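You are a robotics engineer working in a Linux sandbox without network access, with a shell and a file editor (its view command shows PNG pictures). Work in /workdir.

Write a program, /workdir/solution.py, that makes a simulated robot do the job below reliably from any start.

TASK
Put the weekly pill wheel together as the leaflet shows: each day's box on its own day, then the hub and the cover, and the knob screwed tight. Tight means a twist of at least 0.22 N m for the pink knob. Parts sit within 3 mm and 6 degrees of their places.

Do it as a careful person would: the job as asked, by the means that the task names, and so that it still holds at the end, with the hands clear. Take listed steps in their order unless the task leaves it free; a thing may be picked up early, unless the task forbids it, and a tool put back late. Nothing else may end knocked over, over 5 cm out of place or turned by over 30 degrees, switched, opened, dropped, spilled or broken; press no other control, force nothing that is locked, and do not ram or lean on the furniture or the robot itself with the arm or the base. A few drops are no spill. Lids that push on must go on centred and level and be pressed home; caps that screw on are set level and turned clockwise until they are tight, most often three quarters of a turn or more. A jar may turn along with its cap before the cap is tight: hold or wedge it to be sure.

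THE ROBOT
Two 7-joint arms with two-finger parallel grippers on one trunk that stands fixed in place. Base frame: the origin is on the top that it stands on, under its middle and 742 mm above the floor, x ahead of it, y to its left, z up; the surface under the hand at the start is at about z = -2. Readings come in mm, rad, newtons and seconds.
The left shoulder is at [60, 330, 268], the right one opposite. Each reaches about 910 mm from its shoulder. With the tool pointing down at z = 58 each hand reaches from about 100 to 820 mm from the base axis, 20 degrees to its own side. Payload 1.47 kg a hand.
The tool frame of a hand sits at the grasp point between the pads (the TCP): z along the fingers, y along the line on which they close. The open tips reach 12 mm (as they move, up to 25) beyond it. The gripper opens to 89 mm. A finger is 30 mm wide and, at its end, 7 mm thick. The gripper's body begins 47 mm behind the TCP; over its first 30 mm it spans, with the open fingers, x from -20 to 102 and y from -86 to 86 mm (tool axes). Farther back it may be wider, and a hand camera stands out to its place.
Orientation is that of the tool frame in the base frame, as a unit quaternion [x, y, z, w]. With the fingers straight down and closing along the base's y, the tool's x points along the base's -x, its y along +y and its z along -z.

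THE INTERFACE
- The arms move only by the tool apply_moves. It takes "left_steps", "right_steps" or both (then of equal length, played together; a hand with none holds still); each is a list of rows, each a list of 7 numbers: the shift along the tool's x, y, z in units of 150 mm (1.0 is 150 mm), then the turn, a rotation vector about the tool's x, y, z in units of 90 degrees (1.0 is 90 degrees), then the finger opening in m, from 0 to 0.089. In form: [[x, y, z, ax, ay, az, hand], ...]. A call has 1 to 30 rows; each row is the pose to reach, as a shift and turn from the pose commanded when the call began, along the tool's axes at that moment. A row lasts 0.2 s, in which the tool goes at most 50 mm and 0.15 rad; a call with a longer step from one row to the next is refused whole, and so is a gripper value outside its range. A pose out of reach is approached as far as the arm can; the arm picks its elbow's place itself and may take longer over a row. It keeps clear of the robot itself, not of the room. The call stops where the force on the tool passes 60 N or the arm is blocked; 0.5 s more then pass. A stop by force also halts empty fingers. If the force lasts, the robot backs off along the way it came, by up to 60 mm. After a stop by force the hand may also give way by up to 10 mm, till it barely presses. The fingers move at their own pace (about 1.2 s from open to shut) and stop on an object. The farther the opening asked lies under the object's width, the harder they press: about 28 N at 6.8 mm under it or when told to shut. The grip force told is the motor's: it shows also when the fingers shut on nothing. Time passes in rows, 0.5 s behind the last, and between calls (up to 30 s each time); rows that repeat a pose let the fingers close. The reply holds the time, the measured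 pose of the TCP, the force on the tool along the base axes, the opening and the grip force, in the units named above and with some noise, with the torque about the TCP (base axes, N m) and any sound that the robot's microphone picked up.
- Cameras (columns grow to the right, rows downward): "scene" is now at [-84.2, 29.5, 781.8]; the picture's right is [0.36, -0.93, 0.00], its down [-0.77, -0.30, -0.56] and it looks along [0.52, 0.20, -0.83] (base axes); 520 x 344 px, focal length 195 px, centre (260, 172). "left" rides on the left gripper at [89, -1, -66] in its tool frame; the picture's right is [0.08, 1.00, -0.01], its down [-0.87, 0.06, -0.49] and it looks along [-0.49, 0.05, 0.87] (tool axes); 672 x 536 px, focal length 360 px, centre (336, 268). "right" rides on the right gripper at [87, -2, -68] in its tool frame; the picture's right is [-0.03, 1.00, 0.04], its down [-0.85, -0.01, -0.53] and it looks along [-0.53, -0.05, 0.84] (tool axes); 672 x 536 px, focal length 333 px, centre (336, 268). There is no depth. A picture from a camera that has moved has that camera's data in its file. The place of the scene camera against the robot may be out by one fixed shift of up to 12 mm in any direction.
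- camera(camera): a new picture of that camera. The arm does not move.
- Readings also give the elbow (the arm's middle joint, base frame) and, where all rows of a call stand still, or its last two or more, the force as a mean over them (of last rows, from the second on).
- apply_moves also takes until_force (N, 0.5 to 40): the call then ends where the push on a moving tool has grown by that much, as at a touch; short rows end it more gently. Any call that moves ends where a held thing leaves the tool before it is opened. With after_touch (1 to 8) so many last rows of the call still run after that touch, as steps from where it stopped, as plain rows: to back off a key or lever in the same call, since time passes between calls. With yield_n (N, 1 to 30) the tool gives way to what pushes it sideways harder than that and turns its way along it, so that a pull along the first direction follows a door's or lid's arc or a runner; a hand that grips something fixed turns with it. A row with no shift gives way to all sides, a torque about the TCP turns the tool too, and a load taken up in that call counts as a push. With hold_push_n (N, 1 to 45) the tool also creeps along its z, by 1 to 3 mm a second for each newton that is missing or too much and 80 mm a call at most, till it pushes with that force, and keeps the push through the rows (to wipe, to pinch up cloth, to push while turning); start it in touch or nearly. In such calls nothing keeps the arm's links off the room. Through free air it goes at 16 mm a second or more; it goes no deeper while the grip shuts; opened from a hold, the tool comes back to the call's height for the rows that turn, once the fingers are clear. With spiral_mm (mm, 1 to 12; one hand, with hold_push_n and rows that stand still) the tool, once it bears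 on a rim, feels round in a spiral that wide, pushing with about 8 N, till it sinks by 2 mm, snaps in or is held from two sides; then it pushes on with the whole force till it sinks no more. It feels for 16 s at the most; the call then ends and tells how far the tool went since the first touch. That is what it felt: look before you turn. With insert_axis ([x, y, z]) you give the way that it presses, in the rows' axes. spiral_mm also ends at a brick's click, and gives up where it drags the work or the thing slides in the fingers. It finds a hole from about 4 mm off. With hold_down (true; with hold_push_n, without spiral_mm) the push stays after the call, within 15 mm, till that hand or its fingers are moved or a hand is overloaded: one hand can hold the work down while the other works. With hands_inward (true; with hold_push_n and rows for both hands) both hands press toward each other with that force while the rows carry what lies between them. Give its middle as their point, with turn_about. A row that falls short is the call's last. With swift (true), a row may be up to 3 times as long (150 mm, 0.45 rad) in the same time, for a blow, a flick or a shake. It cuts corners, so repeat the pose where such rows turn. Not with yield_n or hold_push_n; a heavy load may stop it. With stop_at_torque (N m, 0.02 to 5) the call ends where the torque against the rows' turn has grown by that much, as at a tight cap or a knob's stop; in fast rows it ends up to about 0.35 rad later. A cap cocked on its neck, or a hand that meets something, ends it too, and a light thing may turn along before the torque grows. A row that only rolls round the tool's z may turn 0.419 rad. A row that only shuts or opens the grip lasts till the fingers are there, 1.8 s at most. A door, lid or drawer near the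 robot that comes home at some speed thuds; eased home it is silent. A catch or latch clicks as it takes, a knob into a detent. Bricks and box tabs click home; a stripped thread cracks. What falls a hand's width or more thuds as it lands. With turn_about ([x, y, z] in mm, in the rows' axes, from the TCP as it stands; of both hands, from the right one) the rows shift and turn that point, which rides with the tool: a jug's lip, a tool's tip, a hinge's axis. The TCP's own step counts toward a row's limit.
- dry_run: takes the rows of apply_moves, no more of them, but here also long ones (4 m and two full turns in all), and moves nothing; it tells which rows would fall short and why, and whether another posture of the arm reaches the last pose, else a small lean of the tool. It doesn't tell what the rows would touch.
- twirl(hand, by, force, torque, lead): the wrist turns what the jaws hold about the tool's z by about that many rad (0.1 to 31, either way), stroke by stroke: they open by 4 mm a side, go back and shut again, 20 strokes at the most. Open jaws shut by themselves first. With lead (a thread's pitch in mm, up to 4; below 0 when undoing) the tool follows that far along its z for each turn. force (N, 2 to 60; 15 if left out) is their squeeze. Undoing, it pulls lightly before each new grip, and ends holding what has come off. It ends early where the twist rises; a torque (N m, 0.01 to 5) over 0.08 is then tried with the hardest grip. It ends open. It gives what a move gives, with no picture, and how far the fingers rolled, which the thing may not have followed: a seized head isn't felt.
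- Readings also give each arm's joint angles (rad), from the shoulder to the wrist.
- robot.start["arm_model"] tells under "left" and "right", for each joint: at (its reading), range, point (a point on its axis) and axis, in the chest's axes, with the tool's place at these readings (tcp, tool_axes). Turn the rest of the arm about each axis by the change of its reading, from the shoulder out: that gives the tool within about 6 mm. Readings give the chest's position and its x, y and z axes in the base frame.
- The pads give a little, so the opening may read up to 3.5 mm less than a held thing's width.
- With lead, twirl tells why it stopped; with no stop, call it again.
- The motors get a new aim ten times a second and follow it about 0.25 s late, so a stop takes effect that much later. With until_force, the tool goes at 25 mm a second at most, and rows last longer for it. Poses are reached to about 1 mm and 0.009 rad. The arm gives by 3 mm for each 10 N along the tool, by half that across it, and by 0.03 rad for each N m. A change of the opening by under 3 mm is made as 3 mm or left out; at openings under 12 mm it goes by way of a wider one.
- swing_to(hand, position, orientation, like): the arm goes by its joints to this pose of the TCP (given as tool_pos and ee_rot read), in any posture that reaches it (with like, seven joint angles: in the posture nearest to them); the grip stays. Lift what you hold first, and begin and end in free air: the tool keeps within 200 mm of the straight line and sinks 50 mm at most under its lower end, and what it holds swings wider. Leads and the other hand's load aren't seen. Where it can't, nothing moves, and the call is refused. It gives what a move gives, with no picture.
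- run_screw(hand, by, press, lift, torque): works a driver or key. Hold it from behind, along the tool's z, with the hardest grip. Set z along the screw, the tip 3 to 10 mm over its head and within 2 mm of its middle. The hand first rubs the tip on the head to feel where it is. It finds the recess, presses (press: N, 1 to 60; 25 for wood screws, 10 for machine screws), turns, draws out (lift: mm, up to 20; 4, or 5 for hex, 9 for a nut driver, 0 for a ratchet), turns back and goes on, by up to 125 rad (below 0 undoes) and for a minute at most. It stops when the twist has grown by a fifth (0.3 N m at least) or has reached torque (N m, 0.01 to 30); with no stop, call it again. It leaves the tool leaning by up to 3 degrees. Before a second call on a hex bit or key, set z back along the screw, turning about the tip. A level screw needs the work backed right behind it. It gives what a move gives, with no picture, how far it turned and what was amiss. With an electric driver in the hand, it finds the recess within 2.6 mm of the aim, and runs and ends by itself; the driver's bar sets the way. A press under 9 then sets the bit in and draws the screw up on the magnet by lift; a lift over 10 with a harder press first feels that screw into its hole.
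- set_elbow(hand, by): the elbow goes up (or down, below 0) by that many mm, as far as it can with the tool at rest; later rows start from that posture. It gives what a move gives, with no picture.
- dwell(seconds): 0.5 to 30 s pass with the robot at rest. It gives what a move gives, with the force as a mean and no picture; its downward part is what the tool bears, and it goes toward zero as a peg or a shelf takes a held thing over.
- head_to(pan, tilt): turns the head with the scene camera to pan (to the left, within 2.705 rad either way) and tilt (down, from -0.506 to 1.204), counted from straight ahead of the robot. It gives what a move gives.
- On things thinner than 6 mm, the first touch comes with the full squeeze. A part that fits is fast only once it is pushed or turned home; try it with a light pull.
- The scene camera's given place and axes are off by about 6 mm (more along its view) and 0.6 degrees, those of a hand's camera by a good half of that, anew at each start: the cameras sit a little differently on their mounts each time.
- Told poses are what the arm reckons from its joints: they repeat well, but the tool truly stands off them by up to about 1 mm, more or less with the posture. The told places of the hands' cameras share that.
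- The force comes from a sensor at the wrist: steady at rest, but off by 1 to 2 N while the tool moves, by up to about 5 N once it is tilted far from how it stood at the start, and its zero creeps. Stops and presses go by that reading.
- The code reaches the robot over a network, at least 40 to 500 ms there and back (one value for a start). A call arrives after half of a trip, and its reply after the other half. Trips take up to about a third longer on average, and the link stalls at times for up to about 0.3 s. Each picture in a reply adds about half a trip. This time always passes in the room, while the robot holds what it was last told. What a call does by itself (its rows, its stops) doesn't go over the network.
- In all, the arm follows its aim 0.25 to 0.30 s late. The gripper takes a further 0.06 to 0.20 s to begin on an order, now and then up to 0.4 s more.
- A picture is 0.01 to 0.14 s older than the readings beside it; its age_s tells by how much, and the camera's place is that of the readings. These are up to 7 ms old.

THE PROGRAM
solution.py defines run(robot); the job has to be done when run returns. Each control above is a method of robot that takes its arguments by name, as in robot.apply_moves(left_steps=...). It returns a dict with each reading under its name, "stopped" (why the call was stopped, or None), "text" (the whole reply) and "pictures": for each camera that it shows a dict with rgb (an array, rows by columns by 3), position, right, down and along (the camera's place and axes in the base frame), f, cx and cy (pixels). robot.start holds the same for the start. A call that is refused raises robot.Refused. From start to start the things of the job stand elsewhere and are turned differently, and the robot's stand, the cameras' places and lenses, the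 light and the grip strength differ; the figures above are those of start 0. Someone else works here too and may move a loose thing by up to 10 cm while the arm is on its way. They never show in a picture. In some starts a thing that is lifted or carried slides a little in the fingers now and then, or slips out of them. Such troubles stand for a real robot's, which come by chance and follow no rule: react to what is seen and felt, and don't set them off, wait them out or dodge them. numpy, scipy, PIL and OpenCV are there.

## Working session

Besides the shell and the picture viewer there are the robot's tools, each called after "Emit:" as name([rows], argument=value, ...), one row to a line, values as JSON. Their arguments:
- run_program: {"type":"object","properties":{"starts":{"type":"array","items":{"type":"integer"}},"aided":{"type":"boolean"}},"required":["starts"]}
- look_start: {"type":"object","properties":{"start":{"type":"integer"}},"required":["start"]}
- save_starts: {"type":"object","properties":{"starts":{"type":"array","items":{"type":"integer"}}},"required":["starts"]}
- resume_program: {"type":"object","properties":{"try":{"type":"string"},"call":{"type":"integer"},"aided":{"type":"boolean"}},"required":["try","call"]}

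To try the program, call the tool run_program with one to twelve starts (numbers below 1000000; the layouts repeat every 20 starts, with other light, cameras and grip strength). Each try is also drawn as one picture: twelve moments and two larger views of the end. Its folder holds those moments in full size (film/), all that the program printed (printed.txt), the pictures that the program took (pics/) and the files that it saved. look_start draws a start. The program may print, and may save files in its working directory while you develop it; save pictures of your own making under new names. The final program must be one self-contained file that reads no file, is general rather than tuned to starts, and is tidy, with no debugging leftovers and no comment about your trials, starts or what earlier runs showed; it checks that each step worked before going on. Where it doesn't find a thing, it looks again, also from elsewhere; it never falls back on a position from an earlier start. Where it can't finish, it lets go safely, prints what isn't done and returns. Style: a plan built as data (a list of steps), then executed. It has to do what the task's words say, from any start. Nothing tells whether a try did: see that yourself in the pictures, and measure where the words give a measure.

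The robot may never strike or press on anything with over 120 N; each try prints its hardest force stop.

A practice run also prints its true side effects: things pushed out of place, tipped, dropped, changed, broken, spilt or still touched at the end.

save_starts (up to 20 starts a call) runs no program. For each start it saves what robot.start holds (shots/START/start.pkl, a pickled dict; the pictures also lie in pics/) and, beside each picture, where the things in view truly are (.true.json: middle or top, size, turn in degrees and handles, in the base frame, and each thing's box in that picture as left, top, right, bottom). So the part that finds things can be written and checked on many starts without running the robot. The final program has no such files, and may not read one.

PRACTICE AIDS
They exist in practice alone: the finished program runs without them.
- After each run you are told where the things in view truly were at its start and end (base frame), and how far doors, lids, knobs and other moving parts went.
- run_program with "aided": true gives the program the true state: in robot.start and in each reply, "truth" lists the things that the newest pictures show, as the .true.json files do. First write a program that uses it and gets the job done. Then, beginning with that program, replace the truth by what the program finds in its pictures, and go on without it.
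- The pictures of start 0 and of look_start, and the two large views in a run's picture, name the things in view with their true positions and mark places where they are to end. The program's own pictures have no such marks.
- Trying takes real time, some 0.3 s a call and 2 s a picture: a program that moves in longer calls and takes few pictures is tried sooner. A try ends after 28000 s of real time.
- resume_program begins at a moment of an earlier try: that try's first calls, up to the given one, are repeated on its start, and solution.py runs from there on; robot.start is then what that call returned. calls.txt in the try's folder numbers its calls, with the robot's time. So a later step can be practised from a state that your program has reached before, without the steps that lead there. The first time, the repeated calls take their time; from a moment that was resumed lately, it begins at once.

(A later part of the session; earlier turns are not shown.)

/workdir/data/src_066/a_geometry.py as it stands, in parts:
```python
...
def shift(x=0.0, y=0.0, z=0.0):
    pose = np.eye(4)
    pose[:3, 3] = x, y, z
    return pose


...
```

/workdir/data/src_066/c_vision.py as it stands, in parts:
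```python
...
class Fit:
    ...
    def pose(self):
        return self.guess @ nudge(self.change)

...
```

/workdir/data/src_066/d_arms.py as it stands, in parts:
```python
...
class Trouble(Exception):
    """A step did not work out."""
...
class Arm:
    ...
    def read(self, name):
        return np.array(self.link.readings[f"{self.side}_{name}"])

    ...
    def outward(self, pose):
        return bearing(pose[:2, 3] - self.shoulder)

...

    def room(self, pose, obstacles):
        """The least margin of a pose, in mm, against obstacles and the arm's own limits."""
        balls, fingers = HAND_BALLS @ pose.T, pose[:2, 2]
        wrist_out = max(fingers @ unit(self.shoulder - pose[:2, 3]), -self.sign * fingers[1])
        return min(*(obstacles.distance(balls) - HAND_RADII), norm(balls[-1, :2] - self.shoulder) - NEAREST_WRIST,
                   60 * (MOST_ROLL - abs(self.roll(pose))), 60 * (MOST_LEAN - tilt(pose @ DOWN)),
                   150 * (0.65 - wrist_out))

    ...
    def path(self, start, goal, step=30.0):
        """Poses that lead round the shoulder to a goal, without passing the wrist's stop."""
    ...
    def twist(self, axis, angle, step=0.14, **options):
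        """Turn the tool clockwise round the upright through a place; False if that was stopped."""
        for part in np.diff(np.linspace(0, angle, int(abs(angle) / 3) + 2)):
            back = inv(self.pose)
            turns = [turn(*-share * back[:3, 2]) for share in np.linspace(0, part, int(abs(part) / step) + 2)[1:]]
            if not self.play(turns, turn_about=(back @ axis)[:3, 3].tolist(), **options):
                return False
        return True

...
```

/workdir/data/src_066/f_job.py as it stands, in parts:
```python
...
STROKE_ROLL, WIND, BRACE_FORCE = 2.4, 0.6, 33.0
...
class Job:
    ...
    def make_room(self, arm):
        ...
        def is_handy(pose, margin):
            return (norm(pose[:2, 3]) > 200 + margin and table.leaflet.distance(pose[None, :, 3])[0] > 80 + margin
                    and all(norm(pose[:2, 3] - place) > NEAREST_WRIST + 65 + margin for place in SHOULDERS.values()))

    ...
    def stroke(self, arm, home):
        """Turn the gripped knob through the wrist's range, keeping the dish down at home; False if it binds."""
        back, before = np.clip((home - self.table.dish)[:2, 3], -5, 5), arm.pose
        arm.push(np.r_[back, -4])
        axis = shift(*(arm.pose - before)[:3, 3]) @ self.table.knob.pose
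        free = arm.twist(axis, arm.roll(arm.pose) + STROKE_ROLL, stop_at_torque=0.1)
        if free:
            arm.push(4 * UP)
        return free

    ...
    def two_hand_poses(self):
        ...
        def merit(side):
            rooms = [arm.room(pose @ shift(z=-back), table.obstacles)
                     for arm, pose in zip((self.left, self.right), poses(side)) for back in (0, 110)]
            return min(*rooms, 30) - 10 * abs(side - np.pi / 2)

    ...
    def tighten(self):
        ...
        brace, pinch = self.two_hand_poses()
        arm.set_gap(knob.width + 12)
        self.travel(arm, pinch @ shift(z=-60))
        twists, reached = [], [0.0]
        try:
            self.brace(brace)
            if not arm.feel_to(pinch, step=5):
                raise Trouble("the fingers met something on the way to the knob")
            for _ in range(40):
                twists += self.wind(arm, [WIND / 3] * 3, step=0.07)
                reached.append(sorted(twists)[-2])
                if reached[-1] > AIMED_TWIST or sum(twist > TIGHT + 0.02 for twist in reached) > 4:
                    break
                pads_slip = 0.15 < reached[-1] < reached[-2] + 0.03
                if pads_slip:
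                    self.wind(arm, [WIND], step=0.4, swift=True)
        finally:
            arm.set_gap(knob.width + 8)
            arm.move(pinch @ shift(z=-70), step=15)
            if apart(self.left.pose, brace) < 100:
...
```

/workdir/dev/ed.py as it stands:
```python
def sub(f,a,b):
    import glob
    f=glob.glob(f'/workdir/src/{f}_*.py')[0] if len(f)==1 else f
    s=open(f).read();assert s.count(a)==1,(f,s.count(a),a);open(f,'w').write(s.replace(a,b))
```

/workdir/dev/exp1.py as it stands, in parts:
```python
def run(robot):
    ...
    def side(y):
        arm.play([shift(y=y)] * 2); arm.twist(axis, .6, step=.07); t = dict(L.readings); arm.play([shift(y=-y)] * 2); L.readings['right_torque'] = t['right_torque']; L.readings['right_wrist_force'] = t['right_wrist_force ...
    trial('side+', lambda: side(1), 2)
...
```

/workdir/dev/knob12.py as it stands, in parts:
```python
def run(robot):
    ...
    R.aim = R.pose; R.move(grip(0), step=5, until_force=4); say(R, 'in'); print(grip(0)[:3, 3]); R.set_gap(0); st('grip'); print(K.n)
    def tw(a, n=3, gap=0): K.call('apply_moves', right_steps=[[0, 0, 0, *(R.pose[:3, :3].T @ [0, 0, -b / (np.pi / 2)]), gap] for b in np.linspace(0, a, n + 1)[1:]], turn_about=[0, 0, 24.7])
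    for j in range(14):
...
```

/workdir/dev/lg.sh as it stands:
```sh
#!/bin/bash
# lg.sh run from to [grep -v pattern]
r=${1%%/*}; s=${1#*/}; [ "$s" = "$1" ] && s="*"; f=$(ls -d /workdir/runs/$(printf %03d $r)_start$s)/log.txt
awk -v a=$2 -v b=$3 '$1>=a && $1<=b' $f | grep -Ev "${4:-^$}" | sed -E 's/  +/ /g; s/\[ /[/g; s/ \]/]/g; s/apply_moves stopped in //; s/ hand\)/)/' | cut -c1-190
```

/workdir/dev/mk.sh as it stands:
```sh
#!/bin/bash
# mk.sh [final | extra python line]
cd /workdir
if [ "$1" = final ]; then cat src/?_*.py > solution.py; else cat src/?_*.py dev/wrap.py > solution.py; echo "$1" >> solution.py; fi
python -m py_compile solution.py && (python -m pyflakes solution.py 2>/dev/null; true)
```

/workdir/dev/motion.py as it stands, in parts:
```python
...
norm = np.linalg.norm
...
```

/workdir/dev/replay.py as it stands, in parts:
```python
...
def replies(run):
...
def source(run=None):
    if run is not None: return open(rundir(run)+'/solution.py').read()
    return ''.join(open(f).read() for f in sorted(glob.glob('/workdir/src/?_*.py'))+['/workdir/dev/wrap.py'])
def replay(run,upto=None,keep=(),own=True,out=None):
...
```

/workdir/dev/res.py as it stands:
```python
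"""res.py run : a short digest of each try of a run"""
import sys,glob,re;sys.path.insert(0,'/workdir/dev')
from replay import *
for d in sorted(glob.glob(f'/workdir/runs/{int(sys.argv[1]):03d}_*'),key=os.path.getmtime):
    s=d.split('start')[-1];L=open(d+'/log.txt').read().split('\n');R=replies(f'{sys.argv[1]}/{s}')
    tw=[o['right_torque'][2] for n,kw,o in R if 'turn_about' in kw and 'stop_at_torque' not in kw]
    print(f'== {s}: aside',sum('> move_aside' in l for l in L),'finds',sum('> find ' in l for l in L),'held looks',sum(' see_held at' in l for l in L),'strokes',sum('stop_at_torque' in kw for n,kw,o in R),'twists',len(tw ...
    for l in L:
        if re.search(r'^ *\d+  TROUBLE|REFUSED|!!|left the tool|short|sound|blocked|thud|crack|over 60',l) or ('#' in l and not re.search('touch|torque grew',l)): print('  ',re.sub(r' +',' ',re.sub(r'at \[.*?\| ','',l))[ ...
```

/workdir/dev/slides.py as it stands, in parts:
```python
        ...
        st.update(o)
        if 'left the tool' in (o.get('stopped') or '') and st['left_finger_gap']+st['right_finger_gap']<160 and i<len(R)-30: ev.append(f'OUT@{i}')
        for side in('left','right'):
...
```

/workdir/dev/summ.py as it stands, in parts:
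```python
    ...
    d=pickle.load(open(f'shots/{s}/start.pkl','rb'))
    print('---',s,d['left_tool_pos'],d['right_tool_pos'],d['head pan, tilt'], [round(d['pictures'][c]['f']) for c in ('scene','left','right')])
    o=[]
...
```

Emit:
run_program(starts=[2004,2013], aided=true)

```text
start 2004: the program ran to its end; ended at 1221 s after 658 calls; force stops 1, the hardest at 78 N; side effects: none; picture: runs/067_start2004/film.png
truly, at the start (base frame, mm): pill wheel dish middle [265.0, 75.0, 28.0], turned -122.0 degrees; red day box middle [301.0, 415.0, 14.0], turned 101.0 degrees; orange day box middle [305.0, 349.0, 14.0], turned -10.0 degrees; yellow day box middle [296.0, 252.0, 14.0], turned -112.0 degrees; green day box middle [235.0, 356.0, 14.0], turned 173.0 degrees; teal day box middle [218.0, 277.0, 14.0], turned 173.0 degrees; blue day box middle [361.0, 263.0, 14.0], turned 45.0 degrees; purple day box middle [393.0, 331.0, 14.0], turned -173.0 degrees; gray hub middle [192.0, -358.0, 15.0], turned 177.0 degrees; clear cover middle [253.0, -219.0, 12.0], turned -34.0 degrees; pink knob middle [306.0, -352.0, 11.0], turned 74.0 degrees; pill wheel leaflet middle [547.0, 18.0, 128.0], turned -96.0 degrees; day box tray middle [297.0, 342.0, 1.0], turned -100.0 degrees; cover tray middle [251.0, -261.0, 1.0], turned -93.0 degrees; blue pajama top middle [320.0, 586.0, 25.0], its own corners (two of the hem, then the upper outer ends) [[345.0, 593.0, 7.0], [323.0, 604.0, -3.0], [266.0, 677.0, -4.0], [340.0, 484.0, 11.0]], the middle of its top edge [267.0, 571.0, -3.0], 22% lying open
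truly, at the end (base frame, mm): pill wheel dish middle [210.0, 88.0, 28.0], turned 125.0 degrees; red day box middle [255.0, 120.0, 15.0], turned 124.0 degrees; orange day box middle [262.0, 73.0, 15.0], turned 73.0 degrees; yellow day box middle [230.0, 36.0, 15.0], turned 22.0 degrees; green day box middle [183.0, 39.0, 15.0], turned -29.0 degrees; teal day box middle [155.0, 79.0, 15.0], turned -81.0 degrees; blue day box middle [168.0, 125.0, 15.0], turned -133.0 degrees; purple day box middle [213.0, 144.0, 15.0], turned 176.0 degrees; gray hub middle [209.0, 88.0, 16.0], turned 89.0 degrees; clear cover middle [210.0, 88.0, 36.0], turned -114.0 degrees; pink knob middle [210.0, 88.0, 59.0], turned -171.0 degrees; day box tray middle [297.0, 342.0, 1.0], turned -100.0 degrees; cover tray middle [251.0, -261.0, 1.0], turned -93.0 degrees; blue pajama top middle [320.0, 586.0, 25.0], its own corners (two of the hem, then the upper outer ends) [[345.0, 593.0, 7.0], [323.0, 604.0, -3.0], [266.0, 677.0, -4.0], [340.0, 484.0, 11.0]], the middle of its top edge [267.0, 571.0, -3.0], 22% lying open; pill wheel leaflet middle [547.0, 18.0, 128.0], turned -96.0 degrees
install orange box: the dish is not where it was
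install teal box: the fingers missed the teal box
install hub: the hub slipped out of the fingers
install cover: the cover slipped out of the fingers
screw_on: the knob slipped out of the fingers
tighten: the fingers missed the knob
knob tightened with 0.36 N m
the pill wheel is put together

start 2013: the program ran to its end; ended at 940 s after 531 calls; force stops 0; side effects: none; picture: runs/067_start2013/film.png
truly, at the start (base frame, mm): pill wheel dish middle [261.0, -96.0, 24.0], turned 112.0 degrees; red day box middle [325.0, 186.0, 11.0], turned 113.0 degrees; orange day box middle [263.0, 195.0, 11.0], turned -86.0 degrees; yellow day box middle [242.0, 109.0, 11.0], turned 70.0 degrees; green day box middle [393.0, 199.0, 11.0], turned -94.0 degrees; teal day box middle [396.0, 78.0, 11.0], turned -89.0 degrees; blue day box middle [330.0, 288.0, 11.0], turned 159.0 degrees; purple day box middle [316.0, 87.0, 11.0], turned 39.0 degrees; clear cover middle [259.0, -327.0, 9.0], turned 165.0 degrees; pink knob middle [307.0, -434.0, 9.0], turned -167.0 degrees; day box tray middle [324.0, 191.0, -1.0], turned -97.0 degrees; pill wheel leaflet middle [544.0, -106.0, 127.0], turned -97.0 degrees; cover tray middle [277.0, -351.0, 0.0], turned -92.0 degrees
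truly, at the end (base frame, mm): pill wheel dish middle [235.0, -88.0, 24.0], turned 92.0 degrees; red day box middle [284.0, -86.0, 12.0], turned 92.0 degrees; orange day box middle [268.0, -125.0, 12.0], turned 41.0 degrees; yellow day box middle [226.0, -137.0, 12.0], turned -10.0 degrees; green day box middle [190.0, -111.0, 12.0], turned -62.0 degrees; teal day box middle [189.0, -68.0, 12.0], turned -114.0 degrees; blue day box middle [222.0, -39.0, 12.0], turned -165.0 degrees; purple day box middle [265.0, -47.0, 12.0], turned 144.0 degrees; gray hub middle [235.0, -88.0, 13.0], turned 51.0 degrees; clear cover middle [235.0, -88.0, 31.0], turned -148.0 degrees; pink knob middle [235.0, -88.0, 52.0], turned -57.0 degrees; blue pajama top middle [301.0, 474.0, 24.0], its own corners (two of the hem, then the upper outer ends) [[326.0, 482.0, 6.0], [304.0, 492.0, -4.0], [245.0, 564.0, -5.0], [323.0, 372.0, 10.0]], the middle of its top edge [249.0, 457.0, -4.0], 22% lying open; cover tray middle [277.0, -351.0, 0.0], turned -92.0 degrees; day box tray middle [324.0, 191.0, -1.0], turned -97.0 degrees; pill wheel leaflet middle [544.0, -106.0, 127.0], turned -97.0 degrees
install orange box: the dish is not where it was
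install hub: the hub slipped out of the fingers
install cover: the cover slipped out of the fingers
screw_on: the knob slipped out of the fingers
knob tightened with 0.30 N m
the pill wheel is put together
```

```bash
cd /workdir; python dev/res.py 67 | grep -vE "left the tool|slipped|DROPPED" | cut -c1-170
```

```text
== 2013: aside 0 finds 5 held looks 27 strokes 12 twists 58 [0.12, -0.03, 0.37, -0.03, 0.27, 0.2, 0.41, -0.01]
    86 # SHOVED
    98 TROUBLE install the dish is not where it was
    436 # apply_moves {'right hand out of reach, approached as far as the arm can': "row 2 (row 2: the arm would meet the robot's body; short by 1.0 mm and 0.122 rad)"}
== 2004: aside 5 finds 6 held looks 27 strokes 14 twists 46 [0.19, -0.11, 0.07, -0.06, 0.26, 0.33, 0.41, -0.03]
    105 # SHOVED
    117 TROUBLE install the dish is not where it was
    280 TROUBLE install the fingers missed the teal box
    554 # apply_moves stopped in row 3 (right hand): the force on the tool passed its limit at 78 N (the reading 
    623 TROUBLE tighten the fingers missed the knob
```

```bash
cd /workdir && dev/lg.sh 67/2004 540 560 track_dish | cut -c1-150; echo; dev/lg.sh 67/2004 595 626 track_dish| cut -c1-130; python - <<'E'
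import sys;sys.path.insert(0,'/workdir/dev')
from replay import *
R=replies('67/2004')
for i in list(range(546,557))+[619,620,621,622,623]:
    n,kw,o=R[i];print(i,n,np.round(np.array(kw.get('right_steps',[[0]*7])[-1])*[150,150,150,1.57,1.57,1.57,1000],1),o['right_tool_pos'],o['right_wrist_force'],o['right_finger_gap'])
E
```

```text
 543 # row 7 (left): touch 
 552 twist True F [1.7 -0.2 3.] T [-0.11 -0.14 -0.05] [-85.0, 103.0]
 553 twist True F [-1.2 3.4 -0.4] T [0.33 -0.41 0.11] [-96.0, 103.0]
 554 # row 3 (right): the force on the tool passed its limit at 78 N (the reading 
 554 twist False F [-4. -9.9 17.4] T [-0.1 -0.31 -0.04] [-101.0, 103.0]
 556 twist True F [-0.2 -0.2 -0.3] T [0.02 -0.03 -0.04] [-101.0, 103.0]
 558 twist True F [-2.7 -3.1 0.7] T [0.11 -0.41 0.12] [-111.0, 94.0]
 559 twist True F [-0.5 0.9 -0.5] T [0. -0.28 0.05] [-123.0, 83.0]
 560 twist True F [-1.7 -5.3 14.] T [-0.1 -0.28 -0.08] [-134.0, 72.0]

 595 twist True F [-1.2 -2.2 6.4] T [-0.02 0. 0.27] [-2.0, -102.0]
 596 twist True F [-0.5 2. 1.] T [-0.08 -0.59 0.18] [-13.0, -113.0]
 598 twist True F [0.7 0.1 -0.2] T [-0.03 -0.01 -0.03] [-13.0, -113.0]
 600 twist True F [-0.1 0.3 1.4] T [-0.05 -0.37 0.3] [-24.0, -122.0]
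 601 twist True F [0. 2. -0.7] T [-0.01 -0.06 0.03] [-35.0, -132.0]
 602 twist True F [-3.1 -4. 10.3] T [0.15 0.26 0.19] [-47.0, -143.0]
 604 twist True F [0.8 -0.9 -0.2] T [-0.06 -0.04 -0.07] [-46.0, -143.0]
 606 twist True F [0.9 -1.7 6.] T [0.3 0.39 -0.24] [-80.0, -174.0]
 608 twist True F [-0.2 -0.1 -0.5] T [-0.04 -0.04 -0.04] [-80.0, -174.0]
 610 twist True F [-1.2 -4.8 6.8] T [0.08 -0.07 0.21] [-90.0, 176.0]
 611 twist True F [-0.3 -1.8 3.8] T [0.01 0.09 0.24] [-102.0, 165.0]
 612 twist True F [-2.5 -0.5 6.] T [-0.03 -0.31 0.19] [-113.0, 154.0]
 614 twist True F [1.9 -1. -0.6] T [-0.09 -0.06 -0.11] [-113.0, 154.0]
 616 twist True F [-1.1 0.1 2.] T [-0.05 -0.35 0.07] [-143.0, 124.0]
 618 twist True F [0.3 0.2 -0.5] T [-0.04 -0.04 -0.06] [-143.0, 124.0]
 623 TROUBLE tighten the fingers missed the knob
 623 > recover t=1163.1
 623 > find_dish right t=1163.1
546 apply_moves [0. 0. 0. 0. 0. 0. 0.] [219.1, 37.0, 131.7] [-0.5, 0.0, -0.1] 46.8
547 apply_moves [0. 0. 0. 0. 0. 0. 0.] [219.1, 37.0, 131.7] [-0.5, -0.1, -0.2] 46.8
548 apply_moves [0. 0. 0. 0. 0. 0. 0.] [219.1, 37.0, 131.7] [-0.5, 0.0, -0.2] 46.8
549 apply_moves [0. 0. 0. 0. 0. 0. 0.] [219.1, 37.0, 131.7] [-0.5, 0.1, -0.1] 46.8
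550 apply_moves [-0.4 -0.1 59.5  0.  -0.  -0.  46.4] [218.0, 62.1, 78.0] [-0.4, 0.1, -0.7] 46.8
551 apply_moves [0. 0. 0. 0. 0. 0. 0.] [218.5, 62.0, 78.3] [1.5, 1.0, -0.5] 33.5
552 apply_moves [0.  0.  0.  0.1 0.  0.2 0. ] [216.9, 62.0, 78.2] [1.7, -0.2, 3.0] 33.5
553 apply_moves [0.  0.  0.  0.1 0.  0.2 0. ] [214.6, 62.6, 78.0] [-1.2, 3.4, -0.4] 33.5
554 apply_moves [0.  0.  0.  0.1 0.  0.2 0. ] [215.2, 65.6, 74.0] [-4.0, -9.9, 17.4] 33.5
555 apply_moves [ 0.   0.   0.   0.   0.   0.  42.4] [215.3, 65.7, 73.8] [-0.5, 0.1, -0.3] 42.9
556 apply_moves [ 0.   0.   0.  -0.3  0.  -0.5 42.4] [219.6, 65.6, 74.1] [-0.2, -0.2, -0.3] 42.9
619 apply_moves [0. 0. 0. 0. 0. 0. 0.] [220.3, 55.7, 75.3] [3.9, 1.4, 0.4] 30.7
620 apply_moves [ 0.   0.   0.   0.   0.   0.  42.4] [220.5, 55.6, 75.3] [-0.7, -0.1, -0.2] 42.4
621 apply_moves [ -7.3   5.8 -69.2   0.1  -0.    0.1  42.4] [216.5, 32.9, 140.1] [-0.3, 0.1, -0.3] 42.9
622 apply_moves [0. 0. 0. 0. 0. 0. 0.] [216.7, 33.1, 140.0] [-0.1, 0.1, -0.2] 42.9
623 apply_moves [0. 0. 0. 0. 0. 0. 0.] [216.6, 33.2, 140.0] [-0.1, 0.1, -0.2] 42.9
```

```bash
cd /workdir && python - <<'E'
import sys;sys.path.insert(0,'/workdir/dev')
from replay import *
R=replies('67/2004')
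for i in range(551,557):
    n,kw,o=R[i];print(i,o['t'],o['left_wrist_force'],o['left_tool_pos'][2],o['right_joint angles'],o['right_elbow'])
print(R[554][2]['stopped'])
for d in sorted(glob.glob('runs/0[46][1678]_*/replies.pkl')):
    r=d[5:8]+'/'+d.split('start')[1].split('/')[0]
    try: R=replies(r)
    except Exception: continue
    I=[i for i,(n,kw,o) in enumerate(R) if 'turn_about' in kw and 'stop_at_torque' not in kw and isinstance(o,dict)]
    if not I or int(r[:3])<47: continue
    J=np.array([R[i][2]['right_joint angles'] for i in I]);F=np.array([R[i][2]['right_wrist_force'] for i in I]);L=np.array([R[i][2]['left_wrist_force'][2] for i in I])
    print(r,np.int_(R[I[0]][2]['right_tool_pos'][:2]),len(I),'F',np.linalg.norm(F,axis=1).max().round(),'L',L.min().round(),'j6',J[:,5].min().round(1),'range',np.ptp(J,axis=0).round(1)[[0,2,4,6]])
E
```

```text
551 1059.4 [1.2, -2.8, 31.9] 51.7 [1.222, 0.01, 0.038, 2.639, 1.077, 0.161, 1.754] [77.1, -277.0, 560.9]
552 1060.6 [0.9, -1.8, 33.8] 51.7 [1.257, 0.016, 0.073, 2.669, 1.051, 0.033, 2.018] [74.0, -273.9, 560.1]
553 1062.0 [1.3, -2.3, 33.6] 51.7 [1.276, 0.007, 0.002, 2.763, 0.377, -0.075, 2.817] [75.9, -278.0, 561.1]
554 1064.8 [1.6, 2.9, 5.5] 52.0 [2.203, 0.079, -0.819, 2.693, 0.88, -0.056, 2.512] [55.9, -260.0, 556.9]
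555 1065.8 [0.9, 0.3, 4.0] 52.0 [2.199, 0.075, -0.82, 2.69, 0.88, -0.045, 2.508] [57.0, -261.0, 557.0]
556 1067.4 [1.0, 0.2, 4.0] 52.0 [1.89, 0.047, -0.681, 2.594, 1.112, 0.284, 1.576] [74.0, -267.9, 559.0]
stopped in row 3 (right hand): the force on the tool passed its limit at 78 N (the readings are from after the stop); the commanded pose is now the measured one
047/105 [316  16] 20 F 5.0 L 32.0 j6 0.1 range [0.3 0.2 0.2 0.6]
047/109 [385  11] 16 F 5.0 L 32.0 j6 0.2 range [0.1 0.  0.2 0.5]
047/110 [270  45] 18 F 7.0 L 29.0 j6 -0.0 range [0.4 0.3 0.2 0.8]
047/111 [286  95] 16 F 5.0 L 35.0 j6 0.0 range [0.3 0.2 0.1 0.7]
047/112 [413  22] 16 F 4.0 L 34.0 j6 0.2 range [0.1 0.  0.2 0.5]
047/114 [350  41] 16 F 5.0 L 32.0 j6 0.1 range [0.2 0.  0.2 0.6]
047/115 [344  43] 16 F 5.0 L 34.0 j6 0.1 range [0.2 0.1 0.1 0.6]
047/117 [367  25] 16 F 4.0 L 33.0 j6 0.1 range [0.1 0.  0.2 0.5]
047/118 [350  96] 100 F 5.0 L 34.0 j6 0.1 range [0.5 0.4 0.3 0.8]
047/119 [309 -40] 38 F 7.0 L 30.0 j6 -0.0 range [0.5 0.5 0.4 0.6]
061/401 [350  50] 24 F 6.0 L 33.0 j6 -0.0 range [0.9 0.8 0.5 1.1]
061/402 [385   1] 12 F 7.0 L 34.0 j6 -0.0 range [0.8 0.7 0.6 1.2]
061/404 [264  67] 16 F 9.0 L 31.0 j6 -0.0 range [0.8 0.8 0.8 1.4]
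061/408 [307 122] 24 F 5.0 L 32.0 j6 0.0 range [0.7 0.6 0.4 1.1]
061/411 [283  95] 34 F 5.0 L 29.0 j6 -0.0 range [1.  0.8 0.6 1.2]
066/2025 [313  16] 20 F 8.0 L 33.0 j6 -0.0 range [1.4 1.3 0.6 0.8]
066/2033 [ 258 -109] 22 F 10.0 L 30.0 j6 0.0 range [0.2 0.3 0.4 0.6]
066/403 [266  78] 32 F 6.0 L 34.0 j6 -0.1 range [1.  0.8 0.6 1.2]
066/404 [265  65] 12 F 17.0 L 32.0 j6 -0.1 range [0.8 0.8 0.8 1.4]
067/2004 [216  62] 46 F 20.0 L 2.0 j6 -0.1 range [1.5 1.4 0.8 1.3]
067/2013 [ 237 -104] 58 F 5.0 L 29.0 j6 0.1 range [1.1 1.7 1.8 1.6]
```

```bash
cd /workdir && cat > dev/sides.py <<'E'
import sys;sys.path.insert(0,'/workdir/dev')
from replay import *
for d in sorted(sum((glob.glob(f'runs/{p}_*/replies.pkl') for p in sys.argv[1:]),[])):
    r=d[5:8]+'/'+d.split('start')[1].split('/')[0];R=replies(r)
    I=[i for i,(n,kw,o) in enumerate(R) if 'turn_about' in kw and 'stop_at_torque' not in kw and isinstance(o,dict)]
    if not I: continue
    from scipy.spatial.transform import Rotation
    o=R[I[0]-1][2];z=-Rotation.from_quat(o['left_ee_rot']).as_matrix()[:,2];J=np.array([R[i][2]['right_joint angles'] for i in I]);F=np.array([R[i][2]['right_wrist_force'] for i in I])
    print(r,np.int_(o['right_tool_pos'][:2]),'side',round(np.degrees(np.arctan2(z[1],z[0]))),'L56',np.round(o['left_joint angles'][4:6],1),'R6',J[:,5].min().round(2),J[:,5].max().round(2),'range1',np.ptp(J[:,0]).round(1),'F',np.linalg.norm(F,axis=1).max().round(),len(I))
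E
python dev/sides.py 047 061 066
```

```text
047/105 [318  16] side 85 L56 [1.6 0.7] R6 0.06 0.46 range1 0.3 F 5.0 20
047/109 [387  11] side 90 L56 [1.5 0.6] R6 0.17 0.55 range1 0.1 F 5.0 16
047/110 [272  45] side 86 L56 [1.7 0.5] R6 -0.02 0.38 range1 0.4 F 7.0 18
047/111 [288  96] side 90 L56 [1.6 0.5] R6 0.04 0.41 range1 0.3 F 5.0 16
047/112 [415  23] side 90 L56 [1.5 0.6] R6 0.18 0.56 range1 0.1 F 4.0 16
047/114 [352  42] side 90 L56 [1.6 0.6] R6 0.1 0.48 range1 0.2 F 5.0 16
047/115 [346  44] side 90 L56 [1. 0.] R6 0.12 0.51 range1 0.2 F 5.0 16
047/117 [370  25] side 91 L56 [1.6 0.6] R6 0.15 0.53 range1 0.1 F 4.0 16
047/118 [352  96] side 91 L56 [1.5 0.6] R6 0.08 0.42 range1 0.5 F 5.0 100
047/119 [311 -40] side 80 L56 [1.6 0.7] R6 -0.0 0.42 range1 0.5 F 7.0 38
061/401 [351  50] side 66 L56 [1.1 0.8] R6 -0.02 0.27 range1 0.9 F 6.0 24
061/402 [387   0] side 60 L56 [0.8 0.7] R6 -0.04 0.26 range1 0.8 F 7.0 12
061/404 [266  67] side 75 L56 [1.4 0.6] R6 -0.04 0.24 range1 0.8 F 9.0 16
061/408 [309 121] side 70 L56 [1.1 0.8] R6 0.03 0.22 range1 0.7 F 5.0 24
061/411 [285  95] side 76 L56 [1.3 0.6] R6 -0.03 0.28 range1 1.0 F 5.0 34
066/2025 [316  16] side 66 L56 [1.2 0.7] R6 -0.04 0.33 range1 1.4 F 8.0 20
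066/2033 [ 260 -109] side 75 L56 [1.7 0.6] R6 0.01 0.39 range1 0.2 F 10.0 22
066/403 [268  78] side 76 L56 [1.4 0.6] R6 -0.07 0.21 range1 1.0 F 6.0 32
066/404 [267  65] side 76 L56 [1.4 0.6] R6 -0.05 0.24 range1 0.8 F 17.0 12
```

```bash
cd /workdir && python - <<'E'
exec(open('dev/ed.py').read())
sub('d', '''    def room(self, pose, obstacles):
        """The least margin of a pose, in mm, against obstacles and the arm's own limits."""
''', '''    def room(self, pose, obstacles, most_out=0.65):
        """The least margin of a pose, in mm, against obstacles, the arm's limits and a wrist leaning far outward."""
''')
sub('d', "150 * (0.65 - wrist_out)", "150 * (most_out - wrist_out)")
sub('f', "arm.room(pose @ shift(z=-back), table.obstacles)", "arm.room(pose @ shift(z=-back), table.obstacles, most_out=1)")
sub('f', "10 * abs(side - np.pi / 2)", "10 * abs(side - np.radians(100))")
sub('f', "norm(pose[:2, 3]) > 200 + margin", "norm(pose[:2, 3]) > 240 + margin")
sub('f', """            for _ in range(40):
                twists +=""", """            for _ in range(40):
                if self.left.read("wrist_force")[2] < BRACE_FORCE / 2:
                    raise Trouble("the left hand no longer holds the wheel down")
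                twists +=""")
E
cat > dev/unused.py <<'E'
import ast,re,glob
s=''.join(open(f).read() for f in sorted(glob.glob('/workdir/src/?_*.py')));t=ast.parse(s)
loads={n.id for n in ast.walk(t) if isinstance(n,ast.Name) and isinstance(n.ctx,ast.Load)}|{n.attr for n in ast.walk(t) if isinstance(n,ast.Attribute) and isinstance(n.ctx,ast.Load)}
for n in ast.walk(t):
    if isinstance(n,(ast.FunctionDef,ast.ClassDef)) and n.name not in loads and not n.name.startswith('__'): print('unused def',n.name)
    if isinstance(n,ast.alias) and (n.asname or n.name) not in loads: print('unused import',n.name)
    if isinstance(n,ast.Attribute) and isinstance(n.ctx,ast.Store) and n.attr not in loads: print('unused attr',n.attr)
    if isinstance(n,ast.Name) and isinstance(n.ctx,ast.Store) and n.id not in loads and n.id!='_': print('unused name',n.id)
    if isinstance(n,ast.FunctionDef):
        l={x.id for x in ast.walk(n) if isinstance(x,ast.Name) and isinstance(x.ctx,ast.Load)}
        for v in {x.id for x in ast.walk(n) if isinstance(x,ast.Name) and isinstance(x.ctx,ast.Store)}|{a.arg for a in n.args.args}:
            if v not in l and v not in('_','self'): print('unused local',n.name,v)
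print('long lines',[i+1 for i,l in enumerate(s.split('\n')) if len(l)>120],len(s.split('\n')))
E
python dev/unused.py; dev/mk.sh "$(cat dev/inject.py)"$'\n'"_inject(0.3)"
```

```text
unused def run
unused name LIDS
long lines [1315] 1443
```

Emit:
run_program(starts=[2027,2035,2052,2059], aided=true)

```text
start 2027: the program ran to its end; ended at 1087 s after 555 calls; force stops 0; side effects: none; picture: runs/068_start2027/film.png
truly, at the start (base frame, mm): pill wheel dish middle [399.0, 81.0, 21.0], turned 106.0 degrees; red day box middle [261.0, 394.0, 8.0], turned -166.0 degrees; orange day box middle [373.0, 315.0, 8.0], turned -88.0 degrees; yellow day box middle [199.0, 317.0, 8.0], turned -103.0 degrees; green day box middle [291.0, 312.0, 8.0], turned 169.0 degrees; teal day box middle [219.0, 245.0, 8.0], turned 27.0 degrees; blue day box middle [300.0, 230.0, 8.0], turned 96.0 degrees; purple day box middle [359.0, 244.0, 8.0], turned -64.0 degrees; gray hub middle [311.0, -342.0, 9.0], turned 117.0 degrees; clear cover middle [341.0, -200.0, 6.0], turned -43.0 degrees; pink knob middle [423.0, -292.0, 5.0], turned -143.0 degrees; pill wheel leaflet middle [602.0, 89.0, 123.0], turned -82.0 degrees; cover tray middle [350.0, -228.0, -4.0], turned -81.0 degrees; day box tray middle [287.0, 321.0, -4.0], turned -80.0 degrees
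truly, at the end (base frame, mm): pill wheel dish middle [396.0, 84.0, 21.0], turned 101.0 degrees; red day box middle [447.0, 94.0, 9.0], turned 101.0 degrees; orange day box middle [437.0, 51.0, 9.0], turned 50.0 degrees; yellow day box middle [394.0, 32.0, 9.0], turned -1.0 degrees; green day box middle [355.0, 53.0, 9.0], turned -53.0 degrees; teal day box middle [345.0, 97.0, 9.0], turned -105.0 degrees; blue day box middle [375.0, 131.0, 9.0], turned -156.0 degrees; purple day box middle [420.0, 130.0, 9.0], turned 153.0 degrees; gray hub middle [396.0, 83.0, 10.0], turned 163.0 degrees; clear cover middle [396.0, 84.0, 29.0], turned -28.0 degrees; pink knob middle [396.0, 84.0, 51.0], turned -30.0 degrees; day box tray middle [285.0, 323.0, -4.0], turned -80.0 degrees; cover tray middle [350.0, -228.0, -4.0], turned -81.0 degrees; blue pajama top middle [259.0, 600.0, 20.0], its own corners (two of the hem, then the upper outer ends) [[282.0, 612.0, 2.0], [259.0, 618.0, -8.0], [187.0, 678.0, -9.0], [300.0, 505.0, 6.0]], the middle of its top edge [211.0, 574.0, -8.0], 22% lying open; pill wheel leaflet middle [602.0, 89.0, 123.0], turned -82.0 degrees
install purple box: the purple box slipped out of the fingers
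knob tightened with 0.34 N m
the pill wheel is put together

start 2035: the program ran to its end; ended at 1092 s after 501 calls; force stops 0; side effects: none; picture: runs/068_start2035/film.png
truly, at the start (base frame, mm): pill wheel dish middle [342.0, 57.0, 28.0], turned -69.0 degrees; red day box middle [405.0, 321.0, 14.0], turned 103.0 degrees; orange day box middle [391.0, 255.0, 14.0], turned 7.0 degrees; yellow day box middle [303.0, 335.0, 14.0], turned 86.0 degrees; green day box middle [287.0, 394.0, 14.0], turned 148.0 degrees; teal day box middle [312.0, 218.0, 14.0], turned 112.0 degrees; blue day box middle [246.0, 208.0, 14.0], turned 89.0 degrees; purple day box middle [214.0, 335.0, 14.0], turned 171.0 degrees; gray hub middle [334.0, -313.0, 15.0], turned -40.0 degrees; clear cover middle [367.0, -188.0, 12.0], turned -126.0 degrees; pink knob middle [402.0, -298.0, 11.0], turned 176.0 degrees; day box tray middle [308.0, 320.0, 2.0], turned -86.0 degrees; pill wheel leaflet middle [591.0, 66.0, 129.0], turned -87.0 degrees; cover tray middle [376.0, -221.0, 2.0], turned -84.0 degrees
truly, at the end (base frame, mm): pill wheel dish middle [338.0, 63.0, 28.0], turned -70.0 degrees; red day box middle [290.0, 45.0, 16.0], turned -70.0 degrees; orange day box middle [292.0, 91.0, 16.0], turned -121.0 degrees; yellow day box middle [331.0, 115.0, 16.0], turned -173.0 degrees; green day box middle [375.0, 101.0, 16.0], turned 136.0 degrees; teal day box middle [392.0, 59.0, 16.0], turned 84.0 degrees; blue day box middle [368.0, 18.0, 16.0], turned 33.0 degrees; purple day box middle [322.0, 13.0, 16.0], turned -19.0 degrees; clear cover middle [338.0, 63.0, 36.0], turned -103.0 degrees; pink knob middle [338.0, 63.0, 58.0], turned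 101.0 degrees; day box tray middle [308.0, 320.0, 2.0], turned -86.0 degrees; cover tray middle [376.0, -221.0, 2.0], turned -84.0 degrees; blue pajama top middle [255.0, 574.0, 26.0], its own corners (two of the hem, then the upper outer ends) [[278.0, 586.0, 8.0], [255.0, 592.0, -2.0], [184.0, 653.0, -3.0], [294.0, 478.0, 12.0]], the middle of its top edge [206.0, 549.0, -2.0], 22% lying open; pill wheel leaflet middle [591.0, 66.0, 129.0], turned -87.0 degrees
install yellow box: the yellow box slipped out of the fingers
install blue box: the fingers missed the blue box
install blue box: the blue box slipped out of the fingers
install teal box: the teal box slipped out of the fingers
knob tightened with 0.37 N m
the pill wheel is put together

start 2052: the program ran to its end; ended at 597 s after 276 calls; force stops 0; side effects: none; picture: runs/068_start2052/film.png
truly, at the start (base frame, mm): pill wheel dish middle [410.0, 34.0, 27.0], turned -10.0 degrees; red day box middle [377.0, 291.0, 15.0], turned -119.0 degrees; orange day box middle [441.0, 295.0, 15.0], turned -164.0 degrees; yellow day box middle [299.0, 238.0, 15.0], turned 53.0 degrees; green day box middle [316.0, 319.0, 15.0], turned -7.0 degrees; teal day box middle [431.0, 374.0, 15.0], turned -87.0 degrees; blue day box middle [374.0, 210.0, 15.0], turned -35.0 degrees; purple day box middle [453.0, 220.0, 15.0], turned 121.0 degrees; gray hub middle [296.0, -305.0, 16.0], turned 43.0 degrees; clear cover middle [349.0, -205.0, 13.0], turned 98.0 degrees; pink knob middle [360.0, -310.0, 13.0], turned 107.0 degrees; day box tray middle [390.0, 303.0, 4.0], turned -103.0 degrees; pill wheel leaflet middle [607.0, -26.0, 131.0], turned -92.0 degrees; cover tray middle [338.0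, -240.0, 4.0], turned -96.0 degrees
truly, at the end (base frame, mm): pill wheel dish middle [411.0, 34.0, 27.0], turned -9.0 degrees; red day box middle [394.0, 312.0, 25.0], turned 14.0 degrees; orange day box middle [368.0, 11.0, 16.0], turned -61.0 degrees; yellow day box middle [366.0, 52.0, 16.0], turned -112.0 degrees; green day box middle [397.0, 81.0, 16.0], turned -164.0 degrees; teal day box middle [432.0, 374.0, 15.0], turned -87.0 degrees; blue day box middle [374.0, 210.0, 15.0], turned -35.0 degrees; purple day box middle [453.0, 220.0, 15.0], turned 121.0 degrees; gray hub middle [296.0, -305.0, 16.0], turned 43.0 degrees; clear cover middle [349.0, -205.0, 13.0], turned 98.0 degrees; pink knob middle [360.0, -310.0, 13.0], turned 107.0 degrees; pill wheel leaflet middle [607.0, -26.0, 131.0], turned -92.0 degrees; cover tray middle [338.0, -240.0, 4.0], turned -96.0 degrees; day box tray middle [390.0, 303.0, 4.0], turned -103.0 degrees
install red box: the red box slipped out of the fingers
install red box: apply_moves was refused: row 1 steps farther than a row can; nothing moved
install red box: the red box could not be carried to its place
install red box: apply_moves was refused: row 1 steps farther than a row can; nothing moved
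install red box: apply_moves was refused: row 1 steps farther than a row can; nothing moved
install red box: apply_moves was refused: row 1 steps farther than a row can; nothing moved
not done: install red box, install purple box, install blue box, install teal box, install hub, install cover, screw_on, tighten, inspect

start 2059: the program ran to its end; ended at 1082 s after 507 calls; force stops 0; side effects: none; picture: runs/068_start2059/film.png
truly, at the start (base frame, mm): pill wheel dish middle [232.0, -20.0, 27.0], turned 19.0 degrees; red day box middle [193.0, 226.0, 15.0], turned 163.0 degrees; orange day box middle [298.0, 131.0, 15.0], turned 88.0 degrees; yellow day box middle [219.0, 151.0, 15.0], turned 16.0 degrees; green day box middle [362.0, 138.0, 15.0], turned -177.0 degrees; teal day box middle [290.0, 213.0, 15.0], turned 138.0 degrees; blue day box middle [354.0, 234.0, 15.0], turned 121.0 degrees; purple day box middle [251.0, 326.0, 15.0], turned -85.0 degrees; gray hub middle [277.0, -352.0, 16.0], turned 77.0 degrees; clear cover middle [296.0, -247.0, 13.0], turned -40.0 degrees; pink knob middle [366.0, -357.0, 12.0], turned -73.0 degrees; pill wheel leaflet middle [541.0, 4.0, 130.0], turned -80.0 degrees; cover tray middle [315.0, -271.0, 3.0], turned -81.0 degrees; day box tray middle [274.0, 231.0, 3.0], turned -81.0 degrees
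truly, at the end (base frame, mm): pill wheel dish middle [230.0, -14.0, 27.0], turned 15.0 degrees; red day box middle [243.0, -64.0, 16.0], turned 16.0 degrees; orange day box middle [200.0, -55.0, 16.0], turned -36.0 degrees; yellow day box middle [180.0, -17.0, 16.0], turned -88.0 degrees; green day box middle [196.0, 23.0, 16.0], turned -139.0 degrees; teal day box middle [238.0, 36.0, 16.0], turned 169.0 degrees; blue day box middle [273.0, 9.0, 16.0], turned 118.0 degrees; purple day box middle [276.0, -35.0, 16.0], turned 66.0 degrees; gray hub middle [230.0, -15.0, 16.0], turned 136.0 degrees; clear cover middle [230.0, -15.0, 35.0], turned -14.0 degrees; pink knob middle [230.0, -14.0, 57.0], turned -86.0 degrees; cover tray middle [315.0, -271.0, 3.0], turned -81.0 degrees; day box tray middle [274.0, 232.0, 3.0], turned -81.0 degrees; blue pajama top middle [228.0, 532.0, 21.0], its own corners (two of the hem, then the upper outer ends) [[247.0, 547.0, 6.0], [225.0, 550.0, -1.0], [154.0, 610.0, -2.0], [263.0, 433.0, 10.0]], the middle of its top edge [177.0, 506.0, -1.0], 22% lying open
install red box: the red box slipped out of the fingers
install purple box: the purple box slipped out of the fingers
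install hub: the hub slipped out of the fingers
knob tightened with 0.35 N m
the pill wheel is put together
```

```bash
cd /workdir && ls && wc -l src/* && cat dev/mk.sh dev/lg.sh && python dev/res.py 68
```

```text
__pycache__
data
dev
pics
runs
shots
solution.py
src
start0
   89 src/a_geometry.py
  169 src/b_shapes.py
  226 src/c_vision.py
  136 src/d_arms.py
  264 src/e_parts.py
  558 src/f_job.py
 1442 total
#!/bin/bash
# mk.sh [final | extra python line]
cd /workdir
if [ "$1" = final ]; then cat src/?_*.py > solution.py; else cat src/?_*.py dev/wrap.py > solution.py; echo "$1" >> solution.py; fi
python -m py_compile solution.py && (python -m pyflakes solution.py 2>/dev/null; true)
#!/bin/bash
# lg.sh run from to [grep -v pattern]
r=${1%%/*}; s=${1#*/}; [ "$s" = "$1" ] && s="*"; f=$(ls -d /workdir/runs/$(printf %03d $r)_start$s)/log.txt
awk -v a=$2 -v b=$3 '$1>=a && $1<=b' $f | grep -Ev "${4:-^$}" | sed -E 's/  +/ /g; s/\[ /[/g; s/ \]/]/g; s/apply_moves stopped in //; s/ hand\)/)/' | cut -c1-190
== 2052: aside 5 finds 7 held looks 9 strokes 0 twists 0 []
    112 # DROPPED red box [406.0, 261.0, 25.0] 90 from dish 227
    112 TROUBLE install the red box slipped out of the fingers
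    149 # apply_moves {'left hand out of reach, approached as far as the arm can': "row 21 (row 21: the arm would meet the robot's body; short by 4.0 mm and 0.14 rad)"}
    150 REFUSED apply_moves row 1 steps farther than a row can; nothing moved
    150 TROUBLE install apply_moves was refused: row 1 steps farther than a row can; nothing moved
    180 # apply_moves {'left hand out of reach, approached as far as the arm can': "row 1 (row 1: the arm would meet the robot's body; short by 5.0 mm and 0.14 rad)"}
    180 TROUBLE install the red box could not be carried to its place
    208 # apply_moves {'left hand out of reach, approached as far as the arm can': "row 20 (row 20: the arm would meet the robot's body; short by 5.0 mm and 0.14 rad)"}
    209 REFUSED apply_moves row 1 steps farther than a row can; nothing moved
    209 TROUBLE install apply_moves was refused: row 1 steps farther than a row can; nothing moved
    237 # apply_moves {'left hand out of reach, approached as far as the arm can': "row 20 (row 20: the arm would meet the robot's body; short by 5.0 mm and 0.157 rad)"}
    238 REFUSED apply_moves row 1 steps farther than a row can; nothing moved
    238 TROUBLE install apply_moves was refused: row 1 steps farther than a row can; nothing moved
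    266 # apply_moves {'left hand out of reach, approached as far as the arm can': "row 20 (row 20: the arm would meet the robot's body; short by 2.0 mm and 0.052 rad)"}
    267 REFUSED apply_moves row 1 steps farther than a row can; nothing moved
    267 TROUBLE install apply_moves was refused: row 1 steps farther than a row can; nothing moved
== 2035: aside 2 finds 7 held looks 27 strokes 15 twists 12 [0.12, 0.15, 0.03, -0.06, 0.26, 0.31, 0.37, -0.05]
    64 # DROPPED yellow box [350.0, 235.0, 42.0] 0 from dish 178
    64 TROUBLE install the yellow box slipped out of the fingers
    192 TROUBLE install the fingers missed the blue box
    218 # DROPPED blue box [261.0, 293.0, 24.0] 90 from dish 250
    218 TROUBLE install the blue box slipped out of the fingers
    289 # DROPPED teal box [343.0, 209.0, 14.0] 0 from dish 152
    289 TROUBLE install the teal box slipped out of the fingers
== 2027: aside 5 finds 5 held looks 27 strokes 18 twists 16 [0.2, 0.24, 0.28, -0.01, 0.33, 0.39, 0.24, 0.0]
    149 check_seats gre!![ 2.79 -2.82 0.01] ora[ 0.84 -0.07 0. ] at [442.6 51.9 -4.1] tilt 0.0/0 err [0.6 0.9 0.9] 0.0 scores 94/100 93/100
    191 # DROPPED purple box [395.0, 243.0, 8.0] 180 from dish 163
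    191 TROUBLE install the purple box slipped out of the fingers
== 2059: aside 4 finds 5 held looks 27 strokes 16 twists 28 [0.36, 0.2, 0.15, 0.03, 0.33, 0.39, 0.21, 0.01]
    113 # DROPPED red box [198.0, 220.0, 15.0] 0 from dish 242
    113 TROUBLE install the red box slipped out of the fingers
    177 # DROPPED purple box [308.0, 352.0, 22.0] 90 from dish 380
    177 TROUBLE install the purple box slipped out of the fingers
    293 # DROPPED hub [305.0, -292.0, 25.0] 0 from dish 282
    293 TROUBLE install the hub slipped out of the fingers
```

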